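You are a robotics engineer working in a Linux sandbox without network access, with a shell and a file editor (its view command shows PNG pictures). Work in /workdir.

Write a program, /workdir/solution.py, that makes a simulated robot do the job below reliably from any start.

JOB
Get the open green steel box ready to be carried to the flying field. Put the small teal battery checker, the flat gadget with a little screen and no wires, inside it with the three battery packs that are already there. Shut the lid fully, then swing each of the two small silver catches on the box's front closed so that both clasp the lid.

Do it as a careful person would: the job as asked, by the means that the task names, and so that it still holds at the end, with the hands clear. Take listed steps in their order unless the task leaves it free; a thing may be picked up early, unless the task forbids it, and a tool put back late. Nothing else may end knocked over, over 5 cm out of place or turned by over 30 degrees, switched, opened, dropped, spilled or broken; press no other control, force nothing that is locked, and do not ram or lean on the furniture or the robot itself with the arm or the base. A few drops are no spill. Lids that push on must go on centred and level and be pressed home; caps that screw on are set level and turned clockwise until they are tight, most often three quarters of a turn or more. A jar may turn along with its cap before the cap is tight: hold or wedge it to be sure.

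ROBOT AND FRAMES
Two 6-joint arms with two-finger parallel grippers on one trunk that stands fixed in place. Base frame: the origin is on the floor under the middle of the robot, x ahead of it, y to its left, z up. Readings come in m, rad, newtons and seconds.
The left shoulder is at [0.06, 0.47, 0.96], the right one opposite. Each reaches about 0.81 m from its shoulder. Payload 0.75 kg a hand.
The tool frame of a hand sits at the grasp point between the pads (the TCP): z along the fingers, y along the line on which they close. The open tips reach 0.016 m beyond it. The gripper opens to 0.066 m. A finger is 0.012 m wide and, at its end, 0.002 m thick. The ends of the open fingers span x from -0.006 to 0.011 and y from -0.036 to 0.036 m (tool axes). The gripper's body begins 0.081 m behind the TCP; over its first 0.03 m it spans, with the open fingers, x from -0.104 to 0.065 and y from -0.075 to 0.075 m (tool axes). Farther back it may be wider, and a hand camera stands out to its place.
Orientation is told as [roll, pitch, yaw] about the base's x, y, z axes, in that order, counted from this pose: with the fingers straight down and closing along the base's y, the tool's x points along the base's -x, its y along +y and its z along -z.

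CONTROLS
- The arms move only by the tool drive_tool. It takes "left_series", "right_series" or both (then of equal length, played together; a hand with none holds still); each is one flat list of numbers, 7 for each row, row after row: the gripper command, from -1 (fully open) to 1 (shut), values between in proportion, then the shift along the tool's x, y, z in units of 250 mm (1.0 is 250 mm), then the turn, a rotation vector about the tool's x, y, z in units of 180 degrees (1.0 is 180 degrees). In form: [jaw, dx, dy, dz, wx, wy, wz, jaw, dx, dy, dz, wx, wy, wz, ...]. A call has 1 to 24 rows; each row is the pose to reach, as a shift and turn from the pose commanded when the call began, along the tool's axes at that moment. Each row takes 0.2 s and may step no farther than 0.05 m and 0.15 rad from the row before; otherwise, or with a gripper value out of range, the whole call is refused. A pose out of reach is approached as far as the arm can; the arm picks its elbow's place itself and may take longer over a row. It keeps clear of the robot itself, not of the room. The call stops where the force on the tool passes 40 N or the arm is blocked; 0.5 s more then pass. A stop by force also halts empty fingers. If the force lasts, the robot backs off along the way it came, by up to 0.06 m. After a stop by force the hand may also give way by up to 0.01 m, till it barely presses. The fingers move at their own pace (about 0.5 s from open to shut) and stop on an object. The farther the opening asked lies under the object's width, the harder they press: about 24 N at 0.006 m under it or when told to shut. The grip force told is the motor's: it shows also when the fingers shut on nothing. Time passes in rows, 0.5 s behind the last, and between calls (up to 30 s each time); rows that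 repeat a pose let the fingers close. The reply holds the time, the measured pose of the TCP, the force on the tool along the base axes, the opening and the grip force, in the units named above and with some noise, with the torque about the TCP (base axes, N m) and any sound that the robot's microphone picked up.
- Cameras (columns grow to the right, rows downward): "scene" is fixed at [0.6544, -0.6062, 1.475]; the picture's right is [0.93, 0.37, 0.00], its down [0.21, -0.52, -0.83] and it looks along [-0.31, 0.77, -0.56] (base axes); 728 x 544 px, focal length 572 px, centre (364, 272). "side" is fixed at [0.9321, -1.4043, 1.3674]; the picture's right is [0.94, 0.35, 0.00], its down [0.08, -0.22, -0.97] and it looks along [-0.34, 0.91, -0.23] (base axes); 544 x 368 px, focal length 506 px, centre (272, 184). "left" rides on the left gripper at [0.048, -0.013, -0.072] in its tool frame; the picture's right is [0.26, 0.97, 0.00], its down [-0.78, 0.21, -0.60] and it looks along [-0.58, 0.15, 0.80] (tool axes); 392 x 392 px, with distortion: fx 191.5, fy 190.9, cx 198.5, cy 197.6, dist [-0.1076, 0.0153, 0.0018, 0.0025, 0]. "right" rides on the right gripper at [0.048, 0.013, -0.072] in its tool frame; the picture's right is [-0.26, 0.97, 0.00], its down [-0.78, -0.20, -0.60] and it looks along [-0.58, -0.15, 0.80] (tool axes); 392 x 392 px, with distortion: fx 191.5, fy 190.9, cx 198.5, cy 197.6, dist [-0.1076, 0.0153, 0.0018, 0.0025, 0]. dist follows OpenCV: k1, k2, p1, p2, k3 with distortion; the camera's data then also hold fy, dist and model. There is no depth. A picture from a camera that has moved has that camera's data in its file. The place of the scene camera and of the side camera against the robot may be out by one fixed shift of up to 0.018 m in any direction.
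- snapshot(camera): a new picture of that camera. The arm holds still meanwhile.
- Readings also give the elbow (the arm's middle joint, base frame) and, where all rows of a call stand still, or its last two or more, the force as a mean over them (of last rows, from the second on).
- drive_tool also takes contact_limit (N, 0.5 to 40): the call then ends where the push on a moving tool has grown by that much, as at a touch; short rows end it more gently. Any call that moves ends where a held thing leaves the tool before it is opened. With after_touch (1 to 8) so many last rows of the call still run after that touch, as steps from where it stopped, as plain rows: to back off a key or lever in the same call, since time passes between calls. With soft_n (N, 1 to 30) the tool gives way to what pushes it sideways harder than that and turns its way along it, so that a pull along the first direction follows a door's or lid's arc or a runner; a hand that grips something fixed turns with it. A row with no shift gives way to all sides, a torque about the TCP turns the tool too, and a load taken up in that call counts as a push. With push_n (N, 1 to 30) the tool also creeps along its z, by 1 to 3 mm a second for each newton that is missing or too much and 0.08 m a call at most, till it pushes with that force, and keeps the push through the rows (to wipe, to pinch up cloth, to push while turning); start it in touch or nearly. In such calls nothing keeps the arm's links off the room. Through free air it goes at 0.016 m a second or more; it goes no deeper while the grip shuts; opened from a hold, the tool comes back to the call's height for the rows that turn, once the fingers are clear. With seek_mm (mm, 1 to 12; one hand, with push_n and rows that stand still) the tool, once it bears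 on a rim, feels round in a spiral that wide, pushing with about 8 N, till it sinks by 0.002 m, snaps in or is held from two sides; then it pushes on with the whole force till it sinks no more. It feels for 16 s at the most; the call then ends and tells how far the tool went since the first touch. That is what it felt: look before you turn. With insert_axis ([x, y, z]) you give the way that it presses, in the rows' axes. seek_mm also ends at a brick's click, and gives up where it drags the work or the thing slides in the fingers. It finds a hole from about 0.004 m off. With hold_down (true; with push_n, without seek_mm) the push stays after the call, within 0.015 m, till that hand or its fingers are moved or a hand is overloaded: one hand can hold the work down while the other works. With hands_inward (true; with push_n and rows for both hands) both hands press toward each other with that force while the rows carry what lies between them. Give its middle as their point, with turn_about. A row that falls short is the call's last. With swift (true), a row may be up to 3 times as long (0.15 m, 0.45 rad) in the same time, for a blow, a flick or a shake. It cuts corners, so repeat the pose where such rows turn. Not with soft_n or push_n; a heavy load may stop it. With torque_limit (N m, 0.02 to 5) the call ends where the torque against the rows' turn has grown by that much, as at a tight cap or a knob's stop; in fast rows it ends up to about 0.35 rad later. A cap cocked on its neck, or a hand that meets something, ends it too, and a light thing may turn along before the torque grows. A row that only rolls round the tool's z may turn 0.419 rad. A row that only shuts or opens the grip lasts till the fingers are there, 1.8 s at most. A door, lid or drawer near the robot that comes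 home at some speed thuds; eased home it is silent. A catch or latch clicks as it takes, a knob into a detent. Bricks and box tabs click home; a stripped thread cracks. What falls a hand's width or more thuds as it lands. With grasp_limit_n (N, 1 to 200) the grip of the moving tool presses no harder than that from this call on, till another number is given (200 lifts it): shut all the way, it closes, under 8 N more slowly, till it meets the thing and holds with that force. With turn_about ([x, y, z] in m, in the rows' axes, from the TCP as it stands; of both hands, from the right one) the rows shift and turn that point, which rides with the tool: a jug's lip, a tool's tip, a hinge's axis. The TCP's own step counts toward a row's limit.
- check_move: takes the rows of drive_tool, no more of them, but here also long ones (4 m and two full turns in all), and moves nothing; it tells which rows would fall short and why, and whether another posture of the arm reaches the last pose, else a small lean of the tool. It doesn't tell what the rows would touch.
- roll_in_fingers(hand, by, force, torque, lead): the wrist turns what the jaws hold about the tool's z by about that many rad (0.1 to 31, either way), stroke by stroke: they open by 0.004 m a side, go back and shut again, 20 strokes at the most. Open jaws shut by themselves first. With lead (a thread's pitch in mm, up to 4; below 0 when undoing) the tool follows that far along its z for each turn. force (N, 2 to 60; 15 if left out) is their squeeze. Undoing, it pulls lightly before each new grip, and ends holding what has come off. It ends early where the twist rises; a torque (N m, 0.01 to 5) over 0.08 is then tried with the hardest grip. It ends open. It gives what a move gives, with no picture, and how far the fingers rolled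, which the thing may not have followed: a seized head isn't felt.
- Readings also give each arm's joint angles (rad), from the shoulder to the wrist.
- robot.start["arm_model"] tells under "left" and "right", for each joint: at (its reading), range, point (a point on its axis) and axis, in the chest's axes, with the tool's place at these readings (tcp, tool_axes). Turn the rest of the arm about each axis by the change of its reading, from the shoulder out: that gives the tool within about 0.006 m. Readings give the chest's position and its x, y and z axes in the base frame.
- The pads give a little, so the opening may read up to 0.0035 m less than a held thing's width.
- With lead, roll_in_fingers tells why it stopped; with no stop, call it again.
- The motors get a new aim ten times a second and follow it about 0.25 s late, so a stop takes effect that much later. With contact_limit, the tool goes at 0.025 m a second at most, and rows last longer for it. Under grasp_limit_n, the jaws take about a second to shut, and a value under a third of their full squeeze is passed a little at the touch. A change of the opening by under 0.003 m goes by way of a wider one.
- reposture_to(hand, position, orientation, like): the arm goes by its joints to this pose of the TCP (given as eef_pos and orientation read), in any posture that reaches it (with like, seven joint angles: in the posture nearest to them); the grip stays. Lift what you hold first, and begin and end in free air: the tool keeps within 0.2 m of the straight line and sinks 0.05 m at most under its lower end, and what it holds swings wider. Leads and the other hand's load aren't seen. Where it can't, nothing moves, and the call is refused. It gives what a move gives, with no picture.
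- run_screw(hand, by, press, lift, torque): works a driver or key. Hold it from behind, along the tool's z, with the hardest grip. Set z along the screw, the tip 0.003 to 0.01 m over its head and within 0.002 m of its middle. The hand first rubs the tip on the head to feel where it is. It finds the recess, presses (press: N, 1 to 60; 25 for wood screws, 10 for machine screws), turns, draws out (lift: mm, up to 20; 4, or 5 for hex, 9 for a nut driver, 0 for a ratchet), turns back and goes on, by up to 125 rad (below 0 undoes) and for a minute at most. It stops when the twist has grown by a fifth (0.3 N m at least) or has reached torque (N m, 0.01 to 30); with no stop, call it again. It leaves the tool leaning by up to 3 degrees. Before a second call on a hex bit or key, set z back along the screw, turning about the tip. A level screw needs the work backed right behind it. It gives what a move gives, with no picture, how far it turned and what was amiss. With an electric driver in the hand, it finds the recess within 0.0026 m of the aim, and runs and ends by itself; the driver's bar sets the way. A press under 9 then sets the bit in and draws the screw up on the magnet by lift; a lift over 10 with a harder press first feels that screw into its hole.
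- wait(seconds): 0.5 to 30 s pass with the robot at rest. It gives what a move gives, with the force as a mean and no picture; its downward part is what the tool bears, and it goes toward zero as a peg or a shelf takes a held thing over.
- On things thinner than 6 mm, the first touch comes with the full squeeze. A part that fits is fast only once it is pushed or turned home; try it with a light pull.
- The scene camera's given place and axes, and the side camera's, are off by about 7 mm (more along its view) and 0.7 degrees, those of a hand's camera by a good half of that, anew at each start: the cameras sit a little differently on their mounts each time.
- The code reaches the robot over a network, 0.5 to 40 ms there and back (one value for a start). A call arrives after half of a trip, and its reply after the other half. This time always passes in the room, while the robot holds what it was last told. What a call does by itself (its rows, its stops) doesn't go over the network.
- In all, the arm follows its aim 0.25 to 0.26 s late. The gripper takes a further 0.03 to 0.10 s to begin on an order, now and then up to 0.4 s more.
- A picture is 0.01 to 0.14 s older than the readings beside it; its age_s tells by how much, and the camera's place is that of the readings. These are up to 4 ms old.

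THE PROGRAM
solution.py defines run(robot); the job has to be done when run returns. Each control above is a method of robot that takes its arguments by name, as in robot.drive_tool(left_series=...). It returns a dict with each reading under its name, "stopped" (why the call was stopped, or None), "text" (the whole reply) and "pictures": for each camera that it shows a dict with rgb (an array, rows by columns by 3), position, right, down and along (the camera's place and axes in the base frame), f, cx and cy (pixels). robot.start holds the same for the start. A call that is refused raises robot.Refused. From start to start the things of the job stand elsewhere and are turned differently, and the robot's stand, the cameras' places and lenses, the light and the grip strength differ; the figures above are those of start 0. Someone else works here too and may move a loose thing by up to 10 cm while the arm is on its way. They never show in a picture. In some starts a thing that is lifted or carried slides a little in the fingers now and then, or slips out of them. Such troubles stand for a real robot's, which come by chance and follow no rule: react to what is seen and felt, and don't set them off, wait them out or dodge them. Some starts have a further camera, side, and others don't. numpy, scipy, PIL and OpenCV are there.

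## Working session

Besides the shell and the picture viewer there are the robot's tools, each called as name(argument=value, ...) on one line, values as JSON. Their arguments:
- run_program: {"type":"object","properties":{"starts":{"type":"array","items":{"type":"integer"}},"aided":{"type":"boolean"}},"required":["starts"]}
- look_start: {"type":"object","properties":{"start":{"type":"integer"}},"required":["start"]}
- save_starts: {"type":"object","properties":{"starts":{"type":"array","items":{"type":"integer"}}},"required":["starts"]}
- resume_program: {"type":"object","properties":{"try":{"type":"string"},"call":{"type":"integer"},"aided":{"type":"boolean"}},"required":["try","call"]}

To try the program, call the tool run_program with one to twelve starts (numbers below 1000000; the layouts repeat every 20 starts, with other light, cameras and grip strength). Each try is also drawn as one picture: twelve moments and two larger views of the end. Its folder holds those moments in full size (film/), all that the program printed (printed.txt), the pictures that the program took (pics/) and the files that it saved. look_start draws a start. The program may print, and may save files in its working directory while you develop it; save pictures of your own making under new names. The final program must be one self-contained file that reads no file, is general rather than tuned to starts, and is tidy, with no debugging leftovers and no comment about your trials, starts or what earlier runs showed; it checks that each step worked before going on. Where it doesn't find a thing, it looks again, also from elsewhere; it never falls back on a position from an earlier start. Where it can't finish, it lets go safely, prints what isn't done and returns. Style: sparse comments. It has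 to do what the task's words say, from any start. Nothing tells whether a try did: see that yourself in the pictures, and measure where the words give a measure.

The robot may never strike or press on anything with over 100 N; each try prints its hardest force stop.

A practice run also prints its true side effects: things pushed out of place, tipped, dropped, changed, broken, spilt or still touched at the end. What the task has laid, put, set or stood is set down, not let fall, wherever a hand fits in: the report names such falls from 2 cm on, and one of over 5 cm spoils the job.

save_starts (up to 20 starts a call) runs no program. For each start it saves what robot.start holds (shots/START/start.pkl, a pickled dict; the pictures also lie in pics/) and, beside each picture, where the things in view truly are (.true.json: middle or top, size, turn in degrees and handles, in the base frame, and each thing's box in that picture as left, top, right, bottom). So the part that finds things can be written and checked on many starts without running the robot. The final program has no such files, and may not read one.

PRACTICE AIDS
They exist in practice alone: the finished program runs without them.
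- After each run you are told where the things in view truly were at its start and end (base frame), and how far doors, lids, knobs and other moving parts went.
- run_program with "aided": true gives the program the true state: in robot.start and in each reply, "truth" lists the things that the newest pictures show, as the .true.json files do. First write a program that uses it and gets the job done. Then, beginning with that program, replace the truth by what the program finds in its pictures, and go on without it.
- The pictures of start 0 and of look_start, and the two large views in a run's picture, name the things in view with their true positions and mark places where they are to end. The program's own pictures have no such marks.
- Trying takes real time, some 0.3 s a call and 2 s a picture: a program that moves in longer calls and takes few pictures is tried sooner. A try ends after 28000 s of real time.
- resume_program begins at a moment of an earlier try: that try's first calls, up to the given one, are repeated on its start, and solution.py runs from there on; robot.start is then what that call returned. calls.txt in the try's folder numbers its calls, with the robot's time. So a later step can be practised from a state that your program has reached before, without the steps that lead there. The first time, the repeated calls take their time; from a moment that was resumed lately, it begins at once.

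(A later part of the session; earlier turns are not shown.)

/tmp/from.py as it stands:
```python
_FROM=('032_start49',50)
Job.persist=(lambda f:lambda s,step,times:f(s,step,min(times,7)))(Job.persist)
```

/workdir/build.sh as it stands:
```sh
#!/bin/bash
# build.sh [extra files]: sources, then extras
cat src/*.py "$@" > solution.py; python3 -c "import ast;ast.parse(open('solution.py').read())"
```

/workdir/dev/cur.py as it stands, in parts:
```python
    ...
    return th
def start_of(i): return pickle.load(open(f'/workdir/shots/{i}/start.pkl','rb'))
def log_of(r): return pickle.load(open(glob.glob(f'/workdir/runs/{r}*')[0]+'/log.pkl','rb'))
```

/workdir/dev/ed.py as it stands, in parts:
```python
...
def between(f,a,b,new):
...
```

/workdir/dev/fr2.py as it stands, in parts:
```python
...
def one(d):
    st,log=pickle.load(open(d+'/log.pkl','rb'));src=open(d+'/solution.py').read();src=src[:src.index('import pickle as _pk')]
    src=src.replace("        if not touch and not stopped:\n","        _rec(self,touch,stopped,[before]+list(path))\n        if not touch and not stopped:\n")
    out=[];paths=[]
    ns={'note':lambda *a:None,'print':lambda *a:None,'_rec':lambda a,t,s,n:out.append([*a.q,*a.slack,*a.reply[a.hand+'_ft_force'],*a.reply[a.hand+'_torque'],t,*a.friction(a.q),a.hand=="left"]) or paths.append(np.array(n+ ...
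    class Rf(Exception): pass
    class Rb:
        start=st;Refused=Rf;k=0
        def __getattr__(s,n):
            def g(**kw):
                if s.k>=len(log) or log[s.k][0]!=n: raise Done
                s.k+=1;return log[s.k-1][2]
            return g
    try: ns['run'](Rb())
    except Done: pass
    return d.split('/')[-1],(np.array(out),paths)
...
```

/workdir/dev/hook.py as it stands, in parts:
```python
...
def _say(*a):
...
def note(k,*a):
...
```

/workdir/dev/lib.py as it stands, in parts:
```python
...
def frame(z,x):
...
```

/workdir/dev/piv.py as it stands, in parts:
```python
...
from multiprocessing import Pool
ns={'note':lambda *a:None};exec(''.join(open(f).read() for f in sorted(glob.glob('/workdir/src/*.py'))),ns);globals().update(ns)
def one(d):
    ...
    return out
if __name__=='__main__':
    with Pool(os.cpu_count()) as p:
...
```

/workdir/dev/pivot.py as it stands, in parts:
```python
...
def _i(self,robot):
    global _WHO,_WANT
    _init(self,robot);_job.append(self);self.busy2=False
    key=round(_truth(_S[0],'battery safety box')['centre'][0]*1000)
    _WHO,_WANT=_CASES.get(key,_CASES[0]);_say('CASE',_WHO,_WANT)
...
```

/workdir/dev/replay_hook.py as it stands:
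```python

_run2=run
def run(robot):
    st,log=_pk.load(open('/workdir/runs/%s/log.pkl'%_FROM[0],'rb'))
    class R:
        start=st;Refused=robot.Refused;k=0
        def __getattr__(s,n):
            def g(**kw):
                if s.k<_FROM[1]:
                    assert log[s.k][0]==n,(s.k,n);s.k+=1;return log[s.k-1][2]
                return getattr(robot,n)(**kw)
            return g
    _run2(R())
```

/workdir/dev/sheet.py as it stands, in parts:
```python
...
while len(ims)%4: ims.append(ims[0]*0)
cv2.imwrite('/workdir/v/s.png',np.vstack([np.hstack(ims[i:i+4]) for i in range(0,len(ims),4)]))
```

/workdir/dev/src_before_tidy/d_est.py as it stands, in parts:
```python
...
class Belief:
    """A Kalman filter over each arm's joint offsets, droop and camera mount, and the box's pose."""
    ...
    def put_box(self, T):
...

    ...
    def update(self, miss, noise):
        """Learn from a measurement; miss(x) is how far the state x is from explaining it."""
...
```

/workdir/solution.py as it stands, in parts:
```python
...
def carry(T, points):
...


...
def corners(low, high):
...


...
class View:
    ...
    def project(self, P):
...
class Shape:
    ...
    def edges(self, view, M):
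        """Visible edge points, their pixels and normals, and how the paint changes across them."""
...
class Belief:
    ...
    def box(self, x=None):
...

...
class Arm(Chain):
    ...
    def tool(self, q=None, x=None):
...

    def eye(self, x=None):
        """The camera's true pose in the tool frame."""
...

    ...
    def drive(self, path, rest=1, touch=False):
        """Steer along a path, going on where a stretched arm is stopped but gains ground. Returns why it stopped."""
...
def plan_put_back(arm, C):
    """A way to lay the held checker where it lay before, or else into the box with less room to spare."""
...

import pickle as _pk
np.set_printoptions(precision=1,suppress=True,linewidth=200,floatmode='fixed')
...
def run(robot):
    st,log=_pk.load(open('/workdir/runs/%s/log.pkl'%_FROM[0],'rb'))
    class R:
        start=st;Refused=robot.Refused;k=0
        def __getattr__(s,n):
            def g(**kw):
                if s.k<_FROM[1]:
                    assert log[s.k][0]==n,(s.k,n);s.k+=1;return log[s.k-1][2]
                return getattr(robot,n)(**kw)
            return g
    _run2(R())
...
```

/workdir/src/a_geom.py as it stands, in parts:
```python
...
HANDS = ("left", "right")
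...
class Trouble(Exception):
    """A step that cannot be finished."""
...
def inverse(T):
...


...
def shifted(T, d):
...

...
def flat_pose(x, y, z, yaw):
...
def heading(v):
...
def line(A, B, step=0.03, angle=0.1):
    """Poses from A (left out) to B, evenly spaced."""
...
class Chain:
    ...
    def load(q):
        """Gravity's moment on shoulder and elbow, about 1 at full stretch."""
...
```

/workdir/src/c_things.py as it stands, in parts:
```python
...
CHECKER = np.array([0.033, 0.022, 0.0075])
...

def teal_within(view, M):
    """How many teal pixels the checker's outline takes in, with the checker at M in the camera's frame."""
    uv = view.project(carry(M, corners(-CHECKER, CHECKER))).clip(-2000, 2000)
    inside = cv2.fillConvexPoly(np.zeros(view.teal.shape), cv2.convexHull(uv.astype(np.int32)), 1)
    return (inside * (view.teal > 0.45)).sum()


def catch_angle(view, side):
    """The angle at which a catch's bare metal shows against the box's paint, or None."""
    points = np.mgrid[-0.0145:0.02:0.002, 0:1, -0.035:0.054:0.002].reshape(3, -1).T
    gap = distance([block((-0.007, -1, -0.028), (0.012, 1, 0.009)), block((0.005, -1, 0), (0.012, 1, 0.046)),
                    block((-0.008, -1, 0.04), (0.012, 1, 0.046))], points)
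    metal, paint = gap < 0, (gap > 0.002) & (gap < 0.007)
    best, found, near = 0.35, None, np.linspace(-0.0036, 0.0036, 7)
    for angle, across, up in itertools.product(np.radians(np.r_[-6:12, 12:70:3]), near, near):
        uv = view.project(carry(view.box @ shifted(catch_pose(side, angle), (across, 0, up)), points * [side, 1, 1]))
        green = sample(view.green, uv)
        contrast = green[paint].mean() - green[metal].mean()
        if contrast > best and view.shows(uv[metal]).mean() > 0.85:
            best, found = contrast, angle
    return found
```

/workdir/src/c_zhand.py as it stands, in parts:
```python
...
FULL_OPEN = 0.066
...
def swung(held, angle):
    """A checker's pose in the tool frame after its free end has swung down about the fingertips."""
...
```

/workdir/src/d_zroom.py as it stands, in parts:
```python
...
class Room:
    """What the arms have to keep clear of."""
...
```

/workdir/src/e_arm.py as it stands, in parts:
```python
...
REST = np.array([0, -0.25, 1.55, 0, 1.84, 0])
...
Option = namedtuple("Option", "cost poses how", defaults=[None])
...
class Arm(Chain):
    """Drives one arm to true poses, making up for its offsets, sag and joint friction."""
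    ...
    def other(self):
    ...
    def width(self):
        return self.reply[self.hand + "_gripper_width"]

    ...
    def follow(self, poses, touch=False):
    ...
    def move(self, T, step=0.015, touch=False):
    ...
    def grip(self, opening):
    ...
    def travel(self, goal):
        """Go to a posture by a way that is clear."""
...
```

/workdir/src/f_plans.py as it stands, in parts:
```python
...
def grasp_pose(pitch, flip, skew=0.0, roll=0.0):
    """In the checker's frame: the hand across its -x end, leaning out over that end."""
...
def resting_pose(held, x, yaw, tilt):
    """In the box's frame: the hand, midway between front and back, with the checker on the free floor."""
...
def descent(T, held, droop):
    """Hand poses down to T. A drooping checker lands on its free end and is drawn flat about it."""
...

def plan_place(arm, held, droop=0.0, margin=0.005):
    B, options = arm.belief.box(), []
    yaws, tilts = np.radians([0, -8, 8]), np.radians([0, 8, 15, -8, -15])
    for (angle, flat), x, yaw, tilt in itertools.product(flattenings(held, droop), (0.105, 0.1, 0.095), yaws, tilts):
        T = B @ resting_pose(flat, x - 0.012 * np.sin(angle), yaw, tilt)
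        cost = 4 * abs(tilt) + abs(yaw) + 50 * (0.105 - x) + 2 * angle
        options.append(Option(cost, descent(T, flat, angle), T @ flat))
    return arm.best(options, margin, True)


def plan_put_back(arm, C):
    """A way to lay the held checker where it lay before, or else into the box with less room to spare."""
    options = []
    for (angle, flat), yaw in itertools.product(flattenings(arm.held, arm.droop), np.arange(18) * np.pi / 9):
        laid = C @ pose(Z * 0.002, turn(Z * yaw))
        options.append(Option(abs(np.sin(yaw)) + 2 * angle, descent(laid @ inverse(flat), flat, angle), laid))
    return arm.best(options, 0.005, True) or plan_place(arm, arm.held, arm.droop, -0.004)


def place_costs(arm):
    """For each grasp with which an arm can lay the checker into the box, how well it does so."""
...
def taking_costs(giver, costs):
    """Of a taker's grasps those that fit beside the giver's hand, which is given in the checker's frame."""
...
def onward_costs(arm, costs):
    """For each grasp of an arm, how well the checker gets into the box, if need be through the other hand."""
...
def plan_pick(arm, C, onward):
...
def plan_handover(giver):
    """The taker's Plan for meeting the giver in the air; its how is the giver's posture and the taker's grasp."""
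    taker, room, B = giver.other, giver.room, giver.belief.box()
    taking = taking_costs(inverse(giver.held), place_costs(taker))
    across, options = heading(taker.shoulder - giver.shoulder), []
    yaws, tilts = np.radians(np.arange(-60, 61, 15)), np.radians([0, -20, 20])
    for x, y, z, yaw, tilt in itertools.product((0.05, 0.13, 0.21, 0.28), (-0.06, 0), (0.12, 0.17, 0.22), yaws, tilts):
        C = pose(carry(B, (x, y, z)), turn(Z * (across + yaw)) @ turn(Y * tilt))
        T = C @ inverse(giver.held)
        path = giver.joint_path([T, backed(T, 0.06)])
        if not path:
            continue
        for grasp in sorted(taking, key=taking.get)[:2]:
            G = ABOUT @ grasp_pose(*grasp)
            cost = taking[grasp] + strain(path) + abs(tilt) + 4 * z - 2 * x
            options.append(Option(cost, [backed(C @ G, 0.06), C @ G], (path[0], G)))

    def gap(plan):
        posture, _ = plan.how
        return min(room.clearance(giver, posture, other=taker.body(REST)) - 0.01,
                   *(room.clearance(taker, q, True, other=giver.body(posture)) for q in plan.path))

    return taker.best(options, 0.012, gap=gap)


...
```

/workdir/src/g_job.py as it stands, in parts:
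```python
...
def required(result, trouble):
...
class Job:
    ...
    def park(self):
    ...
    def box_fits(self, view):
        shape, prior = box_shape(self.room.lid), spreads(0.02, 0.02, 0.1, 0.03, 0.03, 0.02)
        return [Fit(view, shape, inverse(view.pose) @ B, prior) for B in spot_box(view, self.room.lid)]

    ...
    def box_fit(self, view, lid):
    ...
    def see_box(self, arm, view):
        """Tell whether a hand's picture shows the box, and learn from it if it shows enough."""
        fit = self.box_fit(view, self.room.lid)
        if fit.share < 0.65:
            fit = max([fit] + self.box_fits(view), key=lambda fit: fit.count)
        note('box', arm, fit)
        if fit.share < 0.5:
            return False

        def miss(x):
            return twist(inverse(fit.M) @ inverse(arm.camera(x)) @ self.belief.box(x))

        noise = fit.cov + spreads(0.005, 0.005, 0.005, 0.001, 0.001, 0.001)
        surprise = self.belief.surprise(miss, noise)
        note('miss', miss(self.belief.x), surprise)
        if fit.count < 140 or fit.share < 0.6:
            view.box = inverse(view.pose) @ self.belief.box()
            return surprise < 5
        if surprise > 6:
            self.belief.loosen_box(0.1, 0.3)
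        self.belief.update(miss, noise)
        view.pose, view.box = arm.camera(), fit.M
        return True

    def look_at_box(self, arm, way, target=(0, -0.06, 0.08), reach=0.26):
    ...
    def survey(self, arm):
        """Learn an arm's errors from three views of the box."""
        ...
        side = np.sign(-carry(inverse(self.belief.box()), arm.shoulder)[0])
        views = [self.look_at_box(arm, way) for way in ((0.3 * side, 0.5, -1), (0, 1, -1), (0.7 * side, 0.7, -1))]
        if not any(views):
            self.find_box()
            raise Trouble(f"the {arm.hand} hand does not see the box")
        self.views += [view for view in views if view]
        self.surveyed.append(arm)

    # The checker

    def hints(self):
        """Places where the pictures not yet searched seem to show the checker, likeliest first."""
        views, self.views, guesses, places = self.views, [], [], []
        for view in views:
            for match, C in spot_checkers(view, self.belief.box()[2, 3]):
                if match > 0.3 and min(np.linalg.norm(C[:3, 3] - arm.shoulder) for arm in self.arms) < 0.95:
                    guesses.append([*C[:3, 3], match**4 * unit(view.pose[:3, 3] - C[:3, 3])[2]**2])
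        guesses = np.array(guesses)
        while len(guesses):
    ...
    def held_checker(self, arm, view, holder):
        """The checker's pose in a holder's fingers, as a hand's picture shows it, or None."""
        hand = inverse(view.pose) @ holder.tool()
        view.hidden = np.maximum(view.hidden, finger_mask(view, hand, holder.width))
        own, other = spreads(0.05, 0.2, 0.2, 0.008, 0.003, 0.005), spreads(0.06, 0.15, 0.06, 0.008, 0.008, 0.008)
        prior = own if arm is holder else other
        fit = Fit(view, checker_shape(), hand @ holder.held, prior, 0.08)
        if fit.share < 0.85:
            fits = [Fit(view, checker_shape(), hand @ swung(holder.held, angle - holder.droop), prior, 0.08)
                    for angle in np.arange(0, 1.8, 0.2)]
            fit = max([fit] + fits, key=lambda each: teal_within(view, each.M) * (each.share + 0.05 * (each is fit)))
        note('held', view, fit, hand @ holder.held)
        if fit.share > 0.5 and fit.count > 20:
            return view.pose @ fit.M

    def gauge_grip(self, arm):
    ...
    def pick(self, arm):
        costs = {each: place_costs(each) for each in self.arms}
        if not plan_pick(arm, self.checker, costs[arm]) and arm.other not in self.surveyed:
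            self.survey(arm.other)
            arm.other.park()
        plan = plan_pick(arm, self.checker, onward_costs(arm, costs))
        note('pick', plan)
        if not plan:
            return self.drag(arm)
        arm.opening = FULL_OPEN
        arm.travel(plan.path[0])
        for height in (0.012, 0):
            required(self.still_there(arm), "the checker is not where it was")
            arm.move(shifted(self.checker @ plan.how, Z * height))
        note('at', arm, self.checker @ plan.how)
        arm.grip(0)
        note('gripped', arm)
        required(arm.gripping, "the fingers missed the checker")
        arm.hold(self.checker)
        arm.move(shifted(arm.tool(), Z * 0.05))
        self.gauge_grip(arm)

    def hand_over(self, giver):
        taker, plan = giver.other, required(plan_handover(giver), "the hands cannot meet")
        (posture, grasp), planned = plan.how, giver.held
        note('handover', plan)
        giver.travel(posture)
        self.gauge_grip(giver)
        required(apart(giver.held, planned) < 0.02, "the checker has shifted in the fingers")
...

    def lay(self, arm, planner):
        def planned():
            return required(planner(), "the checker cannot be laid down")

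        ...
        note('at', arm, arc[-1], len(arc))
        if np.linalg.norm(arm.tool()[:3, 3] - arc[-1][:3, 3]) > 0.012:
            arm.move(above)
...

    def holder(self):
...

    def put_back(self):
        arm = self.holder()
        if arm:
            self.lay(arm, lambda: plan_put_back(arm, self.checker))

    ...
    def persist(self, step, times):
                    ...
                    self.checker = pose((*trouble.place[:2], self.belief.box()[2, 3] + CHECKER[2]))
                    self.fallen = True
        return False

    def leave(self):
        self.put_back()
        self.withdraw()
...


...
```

```bash
cd /workdir && python3 - <<'E'
from dev.ed import *
sub('f_plans.py','''        T = B @ resting_pose(flat, x - 0.012 * np.sin(angle), yaw, tilt)
        cost = 4 * abs(tilt) + abs(yaw) + 50 * (0.105 - x) + 2 * angle
        options.append(Option(cost, descent(T, flat, angle), T @ flat))
''','''        T = B @ resting_pose(flat, x - 0.012 * np.sin(angle), yaw, tilt)
        cost = 4 * abs(tilt) + abs(yaw) + 50 * (0.105 - x) + 2 * angle
        if angle + tilt < steepest:
            options.append(Option(cost, descent(T, flat, angle), T @ flat))
''')
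sub('f_plans.py','droop=0.0, margin=0.005):','droop=0.0, steepest=0.9, margin=0.005):')
sub('f_plans.py','arm.droop, -0.004)','arm.droop, np.pi / 2, -0.004)')
sub('f_plans.py','''    taking = taking_costs(inverse(giver.held), place_costs(taker))
''','''    taking = taking_costs(inverse(giver.held), onward_costs(taker, {arm: place_costs(arm) for arm in room.arms}))
''')
sub('f_plans.py','np.radians([0, -20, 20])\n    for x, y, z','np.radians([0, -20, 20, 40])\n    for x, y, z')
sub('g_job.py','''        if not plan_pick(arm, self.checker, costs[arm]) and arm.other not in self.surveyed:
            self.survey(arm.other)
            arm.other.park()
''','''        if not plan_pick(arm, self.checker, costs[arm]):
            self.prepare(arm.other)
''')
sub('g_job.py','''    # The checker

''','''    def prepare(self, taker):
        """Make an arm ready to take the checker over."""
        if taker not in self.surveyed:
            self.survey(taker)
        taker.park()

    # The checker

''')
sub('g_job.py','''        taker, plan = giver.other, required''','''        self.prepare(giver.other)
        taker, plan = giver.other, required''')
E
cat > dev/feas.py <<'E'
import glob,pickle,json,numpy as np,time,sys
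from multiprocessing import Pool
ns={'note':lambda *a:None};exec(''.join(open(f).read() for f in sorted(glob.glob('/workdir/src/*.py'))),ns);globals().update(ns)
def one(i):
    class R: start=pickle.load(open(f'/workdir/shots/{i}/start.pkl','rb'))
    t=json.load(open(glob.glob(f'/workdir/shots/{i}/pics/*scene*.true.json')[0]));t=t if isinstance(t,list) else t['things']
    b=[x for x in t if x['name']=='battery safety box'][0]
    room=Room(Belief());arms=[Arm(R,h,room) for h in HANDS];room.belief.put_box(flat_pose(*b['centre'][:2],.75,np.radians(b['yaw'])))
    for a in arms: a.q=REST.copy()
    out=[]
    for a in arms:
        costs=place_costs(a);gs=[min(costs,key=costs.get)] if costs else [(np.radians(45),1),(np.radians(45),-1)]
        for g in gs:
            s=''
            for d in (0,40,65,90):
                a.reply=dict(a.reply);a.reply[a.hand+'_gripper_width']=.043;a.held=swung(inverse(grasp_pose(*g)),np.radians(d));a.droop=np.radians(d);t0=time.time()
                p=plan_place(a,a.held,a.droop);h=None if p else plan_handover(a)
                s+='P' if p else 'H' if h else '-'
            out.append('%s%d/%d:%s(%.0fs)'%(a.hand[0],np.degrees(g[0]),g[1],s,time.time()-t0));a.held=None;a.reply=R.start
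    return i,out
if __name__=='__main__':
    with Pool(2) as p:
        for r in p.imap(one,map(int,sys.argv[1:])): print(*r)
E
OMP_NUM_THREADS=1 timeout 550 python3 -m dev.feas 0 1 2 4 7 8 9 11 13 15
```

```text
0 ['l29/1:PPPH(1s)', 'r45/1:HHHH(1s)', 'r45/-1:HHHH(1s)']
1 ['l45/1:----(1s)', 'l45/-1:----(1s)', 'r20/-1:PPP-(2s)']
2 ['l20/1:PPPH(1s)', 'r45/1:HHHH(1s)', 'r45/-1:HHHH(1s)']
4 ['l20/1:PPPH(2s)', 'r45/1:HHHH(1s)', 'r45/-1:HHHH(1s)']
7 ['l35/1:PPHH(1s)', 'r45/1:HHHH(1s)', 'r45/-1:HHHH(1s)']
8 ['l35/1:PPHH(2s)', 'r0/1:PPPH(2s)']
9 ['l20/1:PPPH(2s)', 'r45/1:HHHH(1s)', 'r45/-1:HHHH(1s)']
11 ['l45/1:HHHH(1s)', 'l45/-1:HHHH(1s)', 'r29/-1:PPHH(1s)']
13 ['l10/1:PPPH(2s)', 'r45/1:HHHH(1s)', 'r45/-1:HHHH(1s)']
15 ['l29/1:PPPH(2s)', 'r0/1:PPHH(2s)']
```

```bash
cd /workdir && echo "_FROM=('032_start49',50)" > /tmp/from.py; ./build.sh dev/hook.py dev/pivot.py dev/replay_hook.py /tmp/from.py
```

```text
(no output)
```

resume_program(try="032_start49", call=50, aided=true)

```text
start 49: the program ran to its end; ended at 194 s after 37 calls; force stops 0; side effects: none; picture: runs/034_start49/film.png
truly, at the start (base frame, m): battery checker middle [0.654, -0.161, 0.761], turned -123.0 degrees; battery safety box middle [0.424, 0.163, 0.805], turned -47.0 degrees; safety box lid middle [0.51, 0.244, 0.952], turned to 105.0 degrees (shut 0.0, open 105.0); left box catch middle [0.287, 0.163, 0.823], turned to 60.0 degrees (shut 0.0, open 60.0); right box catch middle [0.415, 0.027, 0.823], turned to 60.0 degrees (shut 0.0, open 60.0); battery pack middle [0.361, 0.205, 0.77], turned -46.0 degrees; battery pack middle [0.387, 0.237, 0.765], turned -47.0 degrees; red battery wire middle [0.411, 0.146, 0.761]; black battery wire middle [0.418, 0.154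, 0.761]; red battery wire middle [0.43, 0.184, 0.761]; battery pack middle [0.413, 0.27, 0.765], turned -48.0 degrees; black battery wire middle [0.437, 0.191, 0.761]; red battery wire middle [0.451, 0.22, 0.761]; orange pack's plug middle [0.446, 0.118, 0.757], turned -136.0 degrees
truly, at the end (base frame, m): battery checker middle [0.499, 0.094, 0.764], turned 43.0 degrees; battery safety box middle [0.423, 0.163, 0.805], turned -47.0 degrees; safety box lid middle [0.509, 0.244, 0.952], turned to 105.0 degrees (shut 0.0, open 105.0); left box catch middle [0.287, 0.163, 0.823], turned to 60.0 degrees (shut 0.0, open 60.0); right box catch middle [0.415, 0.027, 0.823], turned to 60.0 degrees (shut 0.0, open 60.0); rear right motor middle [0.427, 0.565, 0.772], turned to -0.0 degrees (shut 0.0, open 360.0); front battery strap middle [0.505, 0.621, 0.796], turned to 0.0 degrees (shut -20.0, open 20.0); pink propeller middle [0.543, 0.516, 0.784], turned -45.0 degrees; rear battery strap middle [0.48, 0.65, 0.786], turned to 0.0 degrees (shut -20.0, open 20.0); battery pack middle [0.413, 0.27, 0.765], turned -48.0 degrees; front right motor middle [0.554, 0.527, 0.772], turned to -0.0 degrees (shut 0.0, open 360.0); carton lid middle [0.296, 0.793, 0.844], turned to -0.0 degrees (shut 0.0, open 150.0); battery pack middle [0.387, 0.237, 0.765], turned -47.0 degrees; racing drone middle [0.494, 0.638, 0.782], turned 73.0 degrees
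truly, parts that move: safety box lid turns from 0 (shut) to 105 (open) degrees: 105 at the start, 105 to 105 on the way, 105 at the end; left box catch turns from 0 (shut) to 60 (open) degrees: 60 at the start, 60 to 60 on the way, 60 at the end; right box catch turns from 0 (shut) to 60 (open) degrees: 60 at the start, 60 to 60 on the way, 60 at the end; throttle stick turns from -25 (shut) to 25 (open) degrees: -25 at the start, -25 to -25 on the way, -25 at the end; throttle stick gimbal turns from -22 (shut) to 22 (open) degrees: -0 at the start, -0 to -0 on the way, -0 at the end; pitch stick turns from -25 (shut) to 25 (open) degrees: 0 at the start, 0 to 0 on the way, 0 at the end; pitch stick gimbal turns from -22 (shut) to 22 (open) degrees: -0 at the start, -0 to -0 on the way, -0 at the end; radio power switch turns from -18 (shut) to 18 (open) degrees: -18 at the start, -18 to -18 on the way, -18 at the end
Trouble: the checker is not where it was.
The checker is in the box; lid and catches are shut.
```

```bash
cd /workdir && sed -n '/POKED/,$p' runs/034_start49/notes.txt | grep -v " box \|miss \[\|lying"  | cut -c1-170
```

```text
[49] POKED 65
[51] held 0.95 102 [469.7  32.7 890.1] yaw -90 change [  29.5 1164.4   -6.3  -12.4    1.2  -17.5] ([0.469, 0.036, 0.893], 1.0, 65)
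[51] handover ('5.6', array([-0.0, 50.0,  0.0]))
[53] held 0.55 59 [526.3 -33.3 965.1] yaw -75 change [12.8 18.0  5.5  0.6  0.1 -0.2] ([0.526, -0.024, 0.968], 16.0, 21)
[55] held 0.81 54 [528.8 -22.4 964.3] yaw -75 change [  11.5 -161.4   -2.8   -9.0    5.2   -4.4] ([0.526, -0.023, 0.965], 17.0, 21)
[56] at right [ 4.7 10.7 -3.7  2.4 -0.1 -0.0] [-26.9, -13.2, -2.1]
[57] held 0.81 87 [529.0 -24.1 964.3] yaw -75 change [ 6.6 61.3 -1.9 -7.4  5.0 -3.8] ([0.527, -0.023, 0.965], 17.0, 21)
[58] at right [-6.0 -9.0  5.2 -1.5 -0.0 -1.3] [6.1, 1.5, 5.1]
[59] gripped right 0.043 33.3
[64] held 0.75 73 [527.3 -22.7 956.2] yaw 106 change [-38.0 171.5  14.1  -0.2   0.5  -2.2] ([0.525, -0.022, 0.956], 17.0, 21)
[64] handover ('0.8', array([ 31.3,   0.0, 177.3]))
[66] held 0.68 66 [473.9  24.1 922.0] yaw 106 change [ 11.7 -46.5  12.1   0.1   0.1  -0.4] ([0.471, 0.025, 0.923], 16.0, 8)
[68] held 0.98 59 [472.3  19.3 918.7] yaw 105 change [ 25.0 -52.3 -13.8  -4.3   2.9  -3.2] ([0.471, 0.025, 0.924], 16.0, 8)
[69] at left [-0.4  1.0  4.4 -1.2  2.4 -1.4] [-19.0, 18.1, -5.1]
[70] held 0.99 84 [472.1  19.2 919.8] yaw 105 change [ 44.3 -60.6 -15.0  -4.3   3.1  -2.0] ([0.471, 0.025, 0.924], 16.0, 8)
[71] at left [ 4.4  1.8 -3.3  0.9 -0.8  1.1] [-1.9, 1.8, 3.6]
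[72] gripped left 0.0429 32.7
[76] held 0.99 101 [471.0  18.1 918.2] yaw -75 change [-23.3   2.3  -6.1   1.3  -0.9   0.9] ([0.469, 0.023, 0.922], 16.0, 8)
[78] held 0.94 96 [501.7  83.9 895.1] yaw -48 change [ -1.5 -10.1  -0.6   1.2   0.6  -1.2] ([0.497, 0.091, 0.901], 43.0, 1)
[81] at left [-2.2 -5.3  0.9 -0.1  1.4  0.5] [1.8, -0.9, 5.3]
```

```bash
cd /workdir && python3 - <<'E'
from dev.ed import *
sub('g_job.py','''    def lay(self, arm, planner):
        def planned():''','''    def lay(self, arm, planner, short=0.012):
        """Set the checker down and let go, unless the hand stays more than short off its aim."""
        def planned():''')
sub('g_job.py','arc[-1][:3, 3]) > 0.012:','arc[-1][:3, 3]) > short:')
sub('g_job.py','''    def put_back(self):
        arm = self.holder()
        if arm:
            self.lay(arm, lambda: plan_put_back(arm, self.checker))''','''    def put_back(self, short=0.012):
        arm = self.holder()
        if arm:
            self.lay(arm, lambda: plan_put_back(arm, self.checker), short)''')
sub('g_job.py','''    def leave(self):
        self.put_back()''','''    def leave(self):
        self.put_back(0.05)''')
sub('g_job.py','''                    self.fallen = True
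''','''                    self.fallen = True
                if failures == 8:
                    break
''')
E
cat > dev/carry.py <<'E'
"""where the held checker goes in the box's frame"""
import glob,pickle,sys,os,numpy as np
from multiprocessing import Pool
class Done(BaseException): pass
def one(d):
    try: st,log=pickle.load(open(d+'/log.pkl','rb'))
    except Exception: return
    src=open(d+'/solution.py').read();src=src[:src.index('import pickle as _pk')]
    ns={'note':lambda *a:None,'print':lambda *a:None};exec(src,ns);P=[];drive=ns['Arm'].drive
    def spy(self,path,*a,**k):
        if self.held is not None:
            B=ns['inverse'](self.belief.box())
            for q in path: P.append((B@self.tool(q)@self.held)[:3,3])
        return drive(self,path,*a,**k)
    ns['Arm'].drive=spy
    def stop(self): raise Done
    ns['Job'].shut_lid=stop
    class Rb:
        start=st;Refused=type('R',(Exception,),{});k=0
        def __getattr__(s,n):
            def g(**kw):
                if s.k>=len(log) or log[s.k][0]!=n: raise Done
                s.k+=1;return log[s.k-1][2]
            return g
    try: ns['run'](Rb())
    except Done: pass
    if P:
        P=np.array(P);return '%s n=%d start %s ymin %s zmax %.2f share(y<-0.09) %.2f'%(os.path.basename(d),len(P),P[0].round(2),P[P[:,1].argmin()].round(2),P[:,2].max(),(P[:,1]<-.09).mean())
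if __name__=='__main__':
    with Pool(2) as p:
        for r in p.imap(one,sorted(glob.glob('/workdir/runs/015*')+glob.glob('/workdir/runs/016*')+glob.glob('/workdir/runs/018*'))): print(r)
E
OMP_NUM_THREADS=1 timeout 560 python3 -m dev.carry
```

```text
015_start20 n=34 start [0.24 0.02 0.02] ymin [ 0.13 -0.06  0.23] zmax 0.23 share(y<-0.09) 0.00
015_start21 n=60 start [0.24 0.06 0.02] ymin [ 0.1  -0.    0.14] zmax 0.30 share(y<-0.09) 0.00
015_start27 n=99 start [ 0.31 -0.11  0.02] ymin [-0.02 -0.15  0.23] zmax 0.26 share(y<-0.09) 0.37
015_start34 n=35 start [0.29 0.01 0.02] ymin [ 0.13 -0.06  0.23] zmax 0.23 share(y<-0.09) 0.00
015_start36 n=38 start [ 0.24 -0.1   0.02] ymin [ 0.24 -0.1   0.06] zmax 0.21 share(y<-0.09) 0.24
015_start37 n=98 start [ 0.35 -0.07  0.02] ymin [-0.01 -0.15  0.23] zmax 0.26 share(y<-0.09) 0.33
015_start38 n=57 start [0.35 0.02 0.02] ymin [ 0.11 -0.01  0.14] zmax 0.29 share(y<-0.09) 0.00
015_start39 n=66 start [ 0.37 -0.04  0.02] ymin [ 0.32 -0.09  0.09] zmax 0.17 share(y<-0.09) 0.00
016_start30 n=44 start [0.34 0.07 0.02] ymin [0.11 0.   0.28] zmax 0.28 share(y<-0.09) 0.00
016_start41 n=56 start [0.24 0.06 0.02] ymin [0.1  0.   0.14] zmax 0.30 share(y<-0.09) 0.00
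016_start46 n=40 start [ 0.25 -0.03  0.02] ymin [ 0.05 -0.06  0.17] zmax 0.23 share(y<-0.09) 0.00
018_start22 n=37 start [ 0.38 -0.2   0.02] ymin [ 0.38 -0.2   0.02] zmax 0.23 share(y<-0.09) 0.35
018_start25 n=63 start [ 0.42 -0.19  0.01] ymin [ 0.42 -0.19  0.05] zmax 0.23 share(y<-0.09) 0.57
018_start28 n=38 start [0.32 0.06 0.02] ymin [ 0.11 -0.    0.28] zmax 0.28 share(y<-0.09) 0.00
018_start29 n=57 start [ 0.39 -0.06  0.02] ymin [ 0.29 -0.08  0.12] zmax 0.33 share(y<-0.09) 0.00
018_start30 n=29 start [0.34 0.07 0.02] ymin [0.11 0.   0.28] zmax 0.28 share(y<-0.09) 0.00
018_start41 n=41 start [0.24 0.06 0.02] ymin [0.11 0.   0.3 ] zmax 0.30 share(y<-0.09) 0.00
```

View /workdir/start0/pics/000_scene.png

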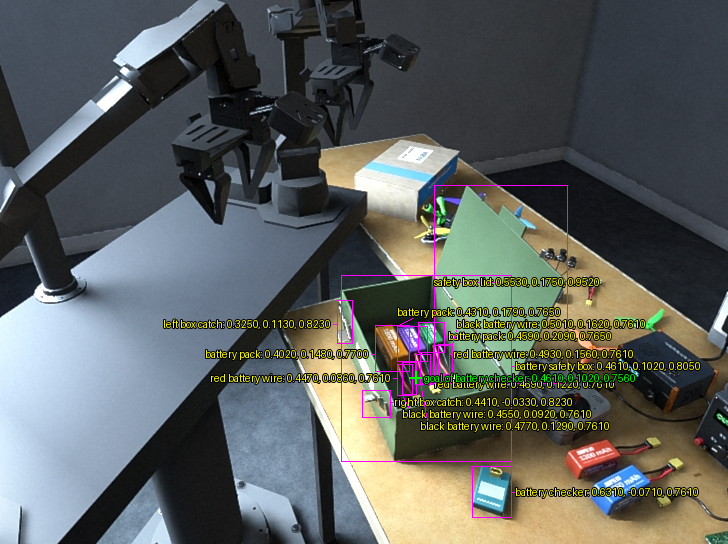

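```bash
cd /workdir && python3 - <<'E'
from dev.ed import *
between('g_job.py','    def lay(','    def holder(','''    def lay(self, arm, planner, short=0.012):
        """Set the checker down and let go, provided that the hand gets within short of its aim."""
        def planned():
            return required(planner(), "the checker cannot be laid down")

        def look_down():
            self.look_at_box(arm, (0, 0.25, -1), (0.02, -0.03, 0.08))

        arm.travel(planned().path[0])
        if not self.see_box(arm, self.gauge_grip(arm)):
            look_down()
            arm.travel(planned().path[0])
            self.gauge_grip(arm)
        plan = planned()
        above, _, near, *arc = plan.poses
        pressing = [shifted(T, -0.002 * Z * (len(arc) - k)) for k, T in enumerate(arc)]
        arm.move(above)
        arm.move(near)
        arm.follow(line(arm.tool(), pressing[0], 0.006) + pressing[1:], touch=True)
        note('at', arm, arc[-1], len(arc))
        if np.linalg.norm(arm.tool()[:3, 3] - arc[-1][:3, 3]) > short:
            arm.move(above)
            look_down()
            raise Trouble("something is in the checker's way")
        arm.held = None
        self.checker = flat_pose(*plan.how[:2, 3], self.belief.box()[2, 3] + CHECKER[2], heading(plan.how[:3, 0]))
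        arm.grip(FULL_OPEN)
        arm.move(shifted(arc[-1], Z * 0.14))

''')
E
cat > dev/lookdown.py <<'E'

_sb=Job.see_box
def _s(self,arm,view):
    r=_sb(self,arm,view)
    if arm.held is not None:
        p=(inverse(self.belief.box())@arm.tool()@arm.held)[:3,3];_say('HELDLOOK',r,p*1000)
        if not hasattr(self,'_did'): self._did=1;return False
    return r
Job.see_box=_s
Job.shut_lid=lambda self:True
Job.close_catch=lambda self,side:True
E
./build.sh dev/hook.py dev/lookdown.py
```

```text
(no output)
```

run_program(starts=[51,53,57,58], aided=true)

```text
start 51: the program ran to its end; ended at 71 s after 33 calls; force stops 0; side effects: none; picture: runs/035_start51/film.png
truly, at the start (base frame, m): battery checker middle [0.422, -0.558, 0.761], turned 125.0 degrees; battery safety box middle [0.363, -0.142, 0.805], turned -92.0 degrees; safety box lid middle [0.481, -0.146, 0.952], turned to 105.0 degrees (shut 0.0, open 105.0); left box catch middle [0.267, -0.046, 0.823], turned to 60.0 degrees (shut 0.0, open 60.0); right box catch middle [0.26, -0.232, 0.823], turned to 60.0 degrees (shut 0.0, open 60.0); orange pack's plug middle [0.346, -0.189, 0.757], turned 179.0 degrees; red battery wire middle [0.342, -0.145, 0.761]; purple pack's plug middle [0.386, -0.176, 0.757], turned 178.0 degrees; black battery wire middle [0.352, -0.145, 0.761]; red battery wire middle [0.382, -0.132, 0.761]; black battery wire middle [0.392, -0.132, 0.761]; green pack's plug middle [0.425, -0.166, 0.757], turned 177.0 degrees
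truly, at the end (base frame, m): battery checker middle [0.363, -0.244, 0.764], turned -2.0 degrees; battery safety box middle [0.363, -0.142, 0.805], turned -92.0 degrees; safety box lid middle [0.481, -0.146, 0.952], turned to 105.0 degrees (shut 0.0, open 105.0); left box catch middle [0.267, -0.046, 0.823], turned to 60.0 degrees (shut 0.0, open 60.0); right box catch middle [0.26, -0.232, 0.823], turned to 60.0 degrees (shut 0.0, open 60.0)
truly, parts that move: safety box lid turns from 0 (shut) to 105 (open) degrees: 105 at the start, 105 to 105 on the way, 105 at the end; left box catch turns from 0 (shut) to 60 (open) degrees: 60 at the start, 60 to 60 on the way, 60 at the end; right box catch turns from 0 (shut) to 60 (open) degrees: 60 at the start, 60 to 60 on the way, 60 at the end; radio power switch turns from -18 (shut) to 18 (open) degrees: -18 at the start, -18 to -18 on the way, -18 at the end; pitch stick turns from -25 (shut) to 25 (open) degrees: 0 at the start, 0 to 0 on the way, 0 at the end; pitch stick gimbal turns from -22 (shut) to 22 (open) degrees: -0 at the start, -0 to -0 on the way, -0 at the end; throttle stick turns from -25 (shut) to 25 (open) degrees: -25 at the start, -25 to -25 on the way, -25 at the end; throttle stick gimbal turns from -22 (shut) to 22 (open) degrees: -0 at the start, -0 to -0 on the way, -0 at the end
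The checker is in the box; lid and catches are shut.

start 53: the program ran to its end; ended at 134 s after 60 calls; force stops 0; side effects: none; picture: runs/035_start53/film.png
truly, at the start (base frame, m): battery checker middle [0.615, -0.11, 0.761], turned 133.0 degrees; battery safety box middle [0.436, 0.205, 0.805], turned -47.0 degrees; safety box lid middle [0.521, 0.286, 0.952], turned to 105.0 degrees (shut 0.0, open 105.0); left box catch middle [0.299, 0.204, 0.823], turned to 60.0 degrees (shut 0.0, open 60.0); right box catch middle [0.428, 0.069, 0.823], turned to 60.0 degrees (shut 0.0, open 60.0); battery pack middle [0.373, 0.246, 0.77], turned -45.0 degrees; battery pack middle [0.399, 0.279, 0.765], turned -47.0 degrees; red battery wire middle [0.423, 0.188, 0.761]; black battery wire middle [0.431, 0.195, 0.761]; battery pack middle [0.424, 0.311, 0.765], turned -48.0 degrees; red battery wire middle [0.442, 0.226, 0.761]; black battery wire middle [0.449, 0.233, 0.761]; red battery wire middle [0.463, 0.262, 0.761]; black battery wire middle [0.47, 0.269, 0.761]; orange pack's plug middle [0.458, 0.16, 0.757], turned -136.0 degrees; purple pack's plug middle [0.476, 0.198, 0.757], turned -136.0 degrees
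truly, at the end (base frame, m): battery checker middle [0.507, 0.132, 0.764], turned -136.0 degrees; battery safety box middle [0.436, 0.205, 0.805], turned -47.0 degrees; safety box lid middle [0.521, 0.286, 0.952], turned to 105.0 degrees (shut 0.0, open 105.0); left box catch middle [0.299, 0.204, 0.823], turned to 60.0 degrees (shut 0.0, open 60.0); right box catch middle [0.428, 0.069, 0.823], turned to 60.0 degrees (shut 0.0, open 60.0); pink propeller middle [0.508, 0.551, 0.784], turned -45.0 degrees; front battery strap middle [0.47, 0.656, 0.796], turned to 0.0 degrees (shut -20.0, open 20.0); battery pack middle [0.424, 0.311, 0.765], turned -48.0 degrees; front right motor middle [0.519, 0.562, 0.772], turned to -0.0 degrees (shut 0.0, open 360.0); battery pack middle [0.399, 0.279, 0.765], turned -47.0 degrees; rear battery strap middle [0.444, 0.686, 0.786], turned to 0.0 degrees (shut -20.0, open 20.0); battery pack middle [0.373, 0.246, 0.77], turned -45.0 degrees; racing drone middle [0.459, 0.673, 0.782], turned 73.0 degrees
truly, parts that move: safety box lid turns from 0 (shut) to 105 (open) degrees: 105 at the start, 105 to 105 on the way, 105 at the end; left box catch turns from 0 (shut) to 60 (open) degrees: 60 at the start, 60 to 60 on the way, 60 at the end; right box catch turns from 0 (shut) to 60 (open) degrees: 60 at the start, 60 to 60 on the way, 60 at the end; rear right motor turns from 0 (shut) to 360 (open) degrees: -0 at the start, -0 to -0 on the way, -0 at the end; front battery strap turns from -20 (shut) to 20 (open) degrees: 0 at the start, 0 to 0 on the way, 0 at the end; front right motor turns from 0 (shut) to 360 (open) degrees: -0 at the start, -0 to -0 on the way, -0 at the end; rear battery strap turns from -20 (shut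) to 20 (open) degrees: 0 at the start, 0 to 0 on the way, 0 at the end; radio power switch turns from -18 (shut) to 18 (open) degrees: -18 at the start, -18 to -18 on the way, -18 at the end
Trouble: the checker is not where it was.
The checker is in the box; lid and catches are shut.

start 57: the program ran to its end; ended at 114 s after 53 calls; force stops 0; side effects: none; picture: runs/035_start57/film.png
truly, at the start (base frame, m): battery checker middle [0.626, -0.186, 0.761], turned 124.0 degrees; battery safety box middle [0.416, 0.098, 0.805], turned -42.0 degrees; safety box lid middle [0.495, 0.186, 0.952], turned to 105.0 degrees (shut 0.0, open 105.0); left box catch middle [0.281, 0.086, 0.823], turned to 60.0 degrees (shut 0.0, open 60.0); right box catch middle [0.419, -0.038, 0.823], turned to 60.0 degrees (shut 0.0, open 60.0); battery pack middle [0.351, 0.134, 0.77], turned -41.0 degrees; battery pack middle [0.374, 0.169, 0.765], turned -42.0 degrees; battery pack middle [0.397, 0.203, 0.765], turned -43.0 degrees; red battery wire middle [0.405, 0.08, 0.761]; black battery wire middle [0.412, 0.088, 0.761]; red battery wire middle [0.421, 0.12, 0.761]; black battery wire middle [0.428, 0.127, 0.761]; red battery wire middle [0.439, 0.157, 0.761]; black battery wire middle [0.446, 0.164, 0.761]; orange pack's plug middle [0.442, 0.055, 0.757], turned -131.0 degrees; purple pack's plug middle [0.457, 0.094, 0.757], turned -132.0 degrees
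truly, at the end (base frame, m): battery checker middle [0.493, 0.028, 0.764], turned -131.0 degrees; battery safety box middle [0.416, 0.098, 0.805], turned -42.0 degrees; safety box lid middle [0.495, 0.186, 0.952], turned to 105.0 degrees (shut 0.0, open 105.0); left box catch middle [0.281, 0.086, 0.823], turned to 60.0 degrees (shut 0.0, open 60.0); right box catch middle [0.419, -0.038, 0.823], turned to 60.0 degrees (shut 0.0, open 60.0); yellow propeller middle [0.45, 0.535, 0.784], turned -45.0 degrees; rear right motor middle [0.462, 0.53, 0.772], turned to -0.0 degrees (shut 0.0, open 360.0); carton lid middle [0.332, 0.758, 0.844], turned to -0.0 degrees (shut 0.0, open 150.0); front battery strap middle [0.541, 0.585, 0.796], turned to 0.0 degrees (shut -20.0, open 20.0); rear battery strap middle [0.515, 0.615, 0.786], turned to 0.0 degrees (shut -20.0, open 20.0); pink propeller middle [0.579, 0.48, 0.784], turned -45.0 degrees
truly, parts that move: safety box lid turns from 0 (shut) to 105 (open) degrees: 105 at the start, 105 to 105 on the way, 105 at the end; left box catch turns from 0 (shut) to 60 (open) degrees: 60 at the start, 60 to 60 on the way, 60 at the end; right box catch turns from 0 (shut) to 60 (open) degrees: 60 at the start, 60 to 60 on the way, 60 at the end; rear right motor turns from 0 (shut) to 360 (open) degrees: -0 at the start, -0 to -0 on the way, -0 at the end; carton lid turns from 0 (shut) to 150 (open) degrees: -0 at the start, -0 to -0 on the way, -0 at the end; front battery strap turns from -20 (shut) to 20 (open) degrees: 0 at the start, 0 to 0 on the way, 0 at the end; rear battery strap turns from -20 (shut) to 20 (open) degrees: 0 at the start, 0 to 0 on the way, 0 at the end; radio power switch turns from -18 (shut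) to 18 (open) degrees: -18 at the start, -18 to -18 on the way, -18 at the end
The checker is in the box; lid and catches are shut.

start 58: the program ran to its end; ended at 77 s after 35 calls; force stops 0; side effects: none; picture: runs/035_start58/film.png
truly, at the start (base frame, m): battery checker middle [0.483, -0.316, 0.761], turned 133.0 degrees; battery safety box middle [0.433, 0.034, 0.805], turned -86.0 degrees; safety box lid middle [0.551, 0.043, 0.952], turned to 105.0 degrees (shut 0.0, open 105.0); left box catch middle [0.327, 0.119, 0.823], turned to 60.0 degrees (shut 0.0, open 60.0); right box catch middle [0.341, -0.067, 0.823], turned to 60.0 degrees (shut 0.0, open 60.0); battery pack middle [0.41, 0.105, 0.77], turned -84.0 degrees; red battery wire middle [0.413, 0.028, 0.761]; battery pack middle [0.451, 0.115, 0.765], turned -86.0 degrees; black battery wire middle [0.423, 0.029, 0.761]; red battery wire middle [0.451, 0.047, 0.761]; orange pack's plug middle [0.422, -0.015, 0.757], turned -175.0 degrees; black battery wire middle [0.461, 0.047, 0.761]
truly, at the end (base frame, m): battery checker middle [0.437, -0.069, 0.764], turned 5.0 degrees; battery safety box middle [0.433, 0.034, 0.805], turned -86.0 degrees; safety box lid middle [0.551, 0.043, 0.952], turned to 105.0 degrees (shut 0.0, open 105.0); left box catch middle [0.327, 0.119, 0.823], turned to 60.0 degrees (shut 0.0, open 60.0); right box catch middle [0.341, -0.067, 0.823], turned to 60.0 degrees (shut 0.0, open 60.0)
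truly, parts that move: safety box lid turns from 0 (shut) to 105 (open) degrees: 105 at the start, 105 to 105 on the way, 105 at the end; left box catch turns from 0 (shut) to 60 (open) degrees: 60 at the start, 60 to 60 on the way, 60 at the end; right box catch turns from 0 (shut) to 60 (open) degrees: 60 at the start, 60 to 60 on the way, 60 at the end; pitch stick turns from -25 (shut) to 25 (open) degrees: 0 at the start, 0 to 0 on the way, 0 at the end; pitch stick gimbal turns from -22 (shut) to 22 (open) degrees: -0 at the start, -0 to -0 on the way, -0 at the end; radio power switch turns from -18 (shut) to 18 (open) degrees: -18 at the start, -18 to -18 on the way, -18 at the end; throttle stick turns from -25 (shut) to 25 (open) degrees: -25 at the start, -25 to -25 on the way, -25 at the end; throttle stick gimbal turns from -22 (shut) to 22 (open) degrees: -0 at the start, -0 to -0 on the way, -0 at the end
The checker is in the box; lid and catches are shut.
```

```bash
cd /workdir && for r in runs/035*; do grep -B2 HELDLOOK $r/notes.txt | cut -c1-120; grep "at \|trouble" $r/notes.txt | tail -1; echo; done
```

```text
[19] box right 0.64 63
[19]    miss [41.2 -0.9  2.4 -6.3  3.7  2.5] surprise 4.8
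[19] HELDLOOK True [103.7   1.3 152.3]
[21] box right 0.54 194
[21]    miss [-11.5 -17.0 -13.7   5.3   1.7   0.9] surprise 2.7
[21] HELDLOOK True [ 50.3 -86.0 233.5]
[26] at right [-3.1  1.8 -3.3 -0.2  0.1  0.2] [2.5, 3.3, 8.4]

[46] held 0.86 88 [508.6 127.6 904.2] yaw -47 change [ 0.1 10.0  4.7  0.5  0.3 -1.1] ([0.51, 0.127, 0.91], -137.0, 6)
[46] box left 0.42 69
[46] HELDLOOK False [106.1  -0.6 154.9]
[48] box left 0.82 367
[48]    miss [ -2.0 -11.7 -12.6   4.7  -1.1   0.2] surprise 2.1
[48] HELDLOOK True [  7.6 -34.6 237.4]
[53] at left [-4.6  1.3 -1.4  0.2  0.4  0.1] [-0.6, 0.3, 5.9]

[40] box left 0.70 94
[40]    miss [13.0 -6.5  9.5 -0.5 -0.1 -3.0] surprise 2.0
[40] HELDLOOK True [105.5   0.6 151.9]
[42] box left 0.78 363
[42]    miss [ 1.2  0.1  3.5  1.0  2.1 -0.3] surprise 0.8
[42] HELDLOOK True [  4.8 -33.0 232.3]
[47] at left [ 1.7 -5.2  4.5 -0.4 -1.0 -0.9] [-8.1, 7.7, 9.0]

[22] box right 0.53 52
[22]    miss [ 16.0 -29.6  -2.3  -0.7   1.3  -2.0] surprise 2.7
[22] HELDLOOK True [100.9   1.2 152.3]
[24] box right 0.54 171
[24]    miss [-29.9 -23.6 -24.1   8.1  -5.2   4.7] surprise 5.5
[24] HELDLOOK False [ 46.9 -86.2 231.6]
[29] at right [ 0.7  7.0 -5.3  0.5 -1.0 -1.1] [-16.7, -17.5, 7.3]
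```

```bash
cd /workdir && python3 - <<'E'
from dev.ed import *
between('c_things.py','def teal_within(','def catch_angle(','''def checker_mask(view, M, spare=0.0):
    """The pixels that the checker covers at M in the camera's frame."""
    uv = view.project(carry(M, corners(-CHECKER - spare, CHECKER + spare))).clip(-2000, 2000)
    return cv2.fillConvexPoly(np.zeros_like(view.hidden), cv2.convexHull(uv.astype(np.int32)), 1)


''')
sub('g_job.py','''            fit = max([fit] + fits, key=lambda each: teal_within(view, each.M) * (each.share + 0.05 * (each is fit)))
''','''            scores = {each: checker_mask(view, each.M)[view.teal > 0.45].sum() * (each.share + 0.05 * (each is fit))
                      for each in [fit] + fits}
            fit = max(scores, key=scores.get)
''')
sub('g_job.py','''        fit = self.box_fit(view, self.room.lid)
        if fit.share < 0.65:''','''        if arm.held is not None:
            view.hidden = np.maximum(view.hidden, checker_mask(view, inverse(arm.eye()) @ arm.held, 0.003))
        fit = self.box_fit(view, self.room.lid)
        if fit.share < 0.65:''')
E
cat > dev/hl.py <<'E'
import glob,pickle,sys,os,numpy as np,cv2
class Done(BaseException): pass
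ims=[]
for d in sorted(glob.glob('/workdir/runs/035*')):
    st,log=pickle.load(open(d+'/log.pkl','rb'))
    ns={'note':lambda *a:None,'print':lambda *a:None};exec(open(d+'/solution.py').read().split('import pickle as _pk')[0],ns)
    new={'note':lambda *a:None};exec(''.join(open(f).read() for f in sorted(glob.glob('/workdir/src/*.py'))),new)
    sb=ns['Job'].see_box
    def spy(self,arm,view):
        if arm.held is None: return sb(self,arm,view)
        f0=self.box_fit(view,self.room.lid);h=view.hidden;view.hidden=np.maximum(h,new['checker_mask'](view,ns['inverse'](arm.eye())@arm.held,.003))
        f=self.box_fit(view,self.room.lid);print(d[-7:],'%.2f %d -> %.2f %d'%(f0.share,f0.count,f.share,f.count))
        im=np.uint8(view.rgb[:,:,::-1]*(1-.5*view.hidden[...,None])).copy()
        for p,c in zip(*ns['box_shape'](self.room.lid).edges(view,f.M)[1::2]): 
            if c: cv2.circle(im,tuple(np.int32(p.round().clip(-9,999))),0,(0,0,255))
        ims.append(im);view.hidden=h
        r=sb(self,arm,view)
        if not hasattr(self,'_d'): self._d=1;return False
        raise Done
    ns['Job'].see_box=spy
    class Rb:
        start=st;Refused=type('R',(Exception,),{});k=0
        def __getattr__(s,n):
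            def g(**kw):
                s.k+=1;return log[s.k-1][2]
            return g
    try: ns['run'](Rb())
    except Done: pass
cv2.imwrite('/workdir/v/s.png',np.vstack([np.hstack(ims[0::2]),np.hstack(ims[1::2])]))
E
python3 -m dev.hl
```

```text
start51 0.64 63 -> 0.97 61
start51 0.54 194 -> 0.81 157
start53 0.63 66 -> 0.86 66
start53 0.82 367 -> 0.88 346
start57 0.70 94 -> 0.91 86
start57 0.78 363 -> 0.84 353
start58 0.53 52 -> 0.80 56
start58 0.55 170 -> 0.81 173
```

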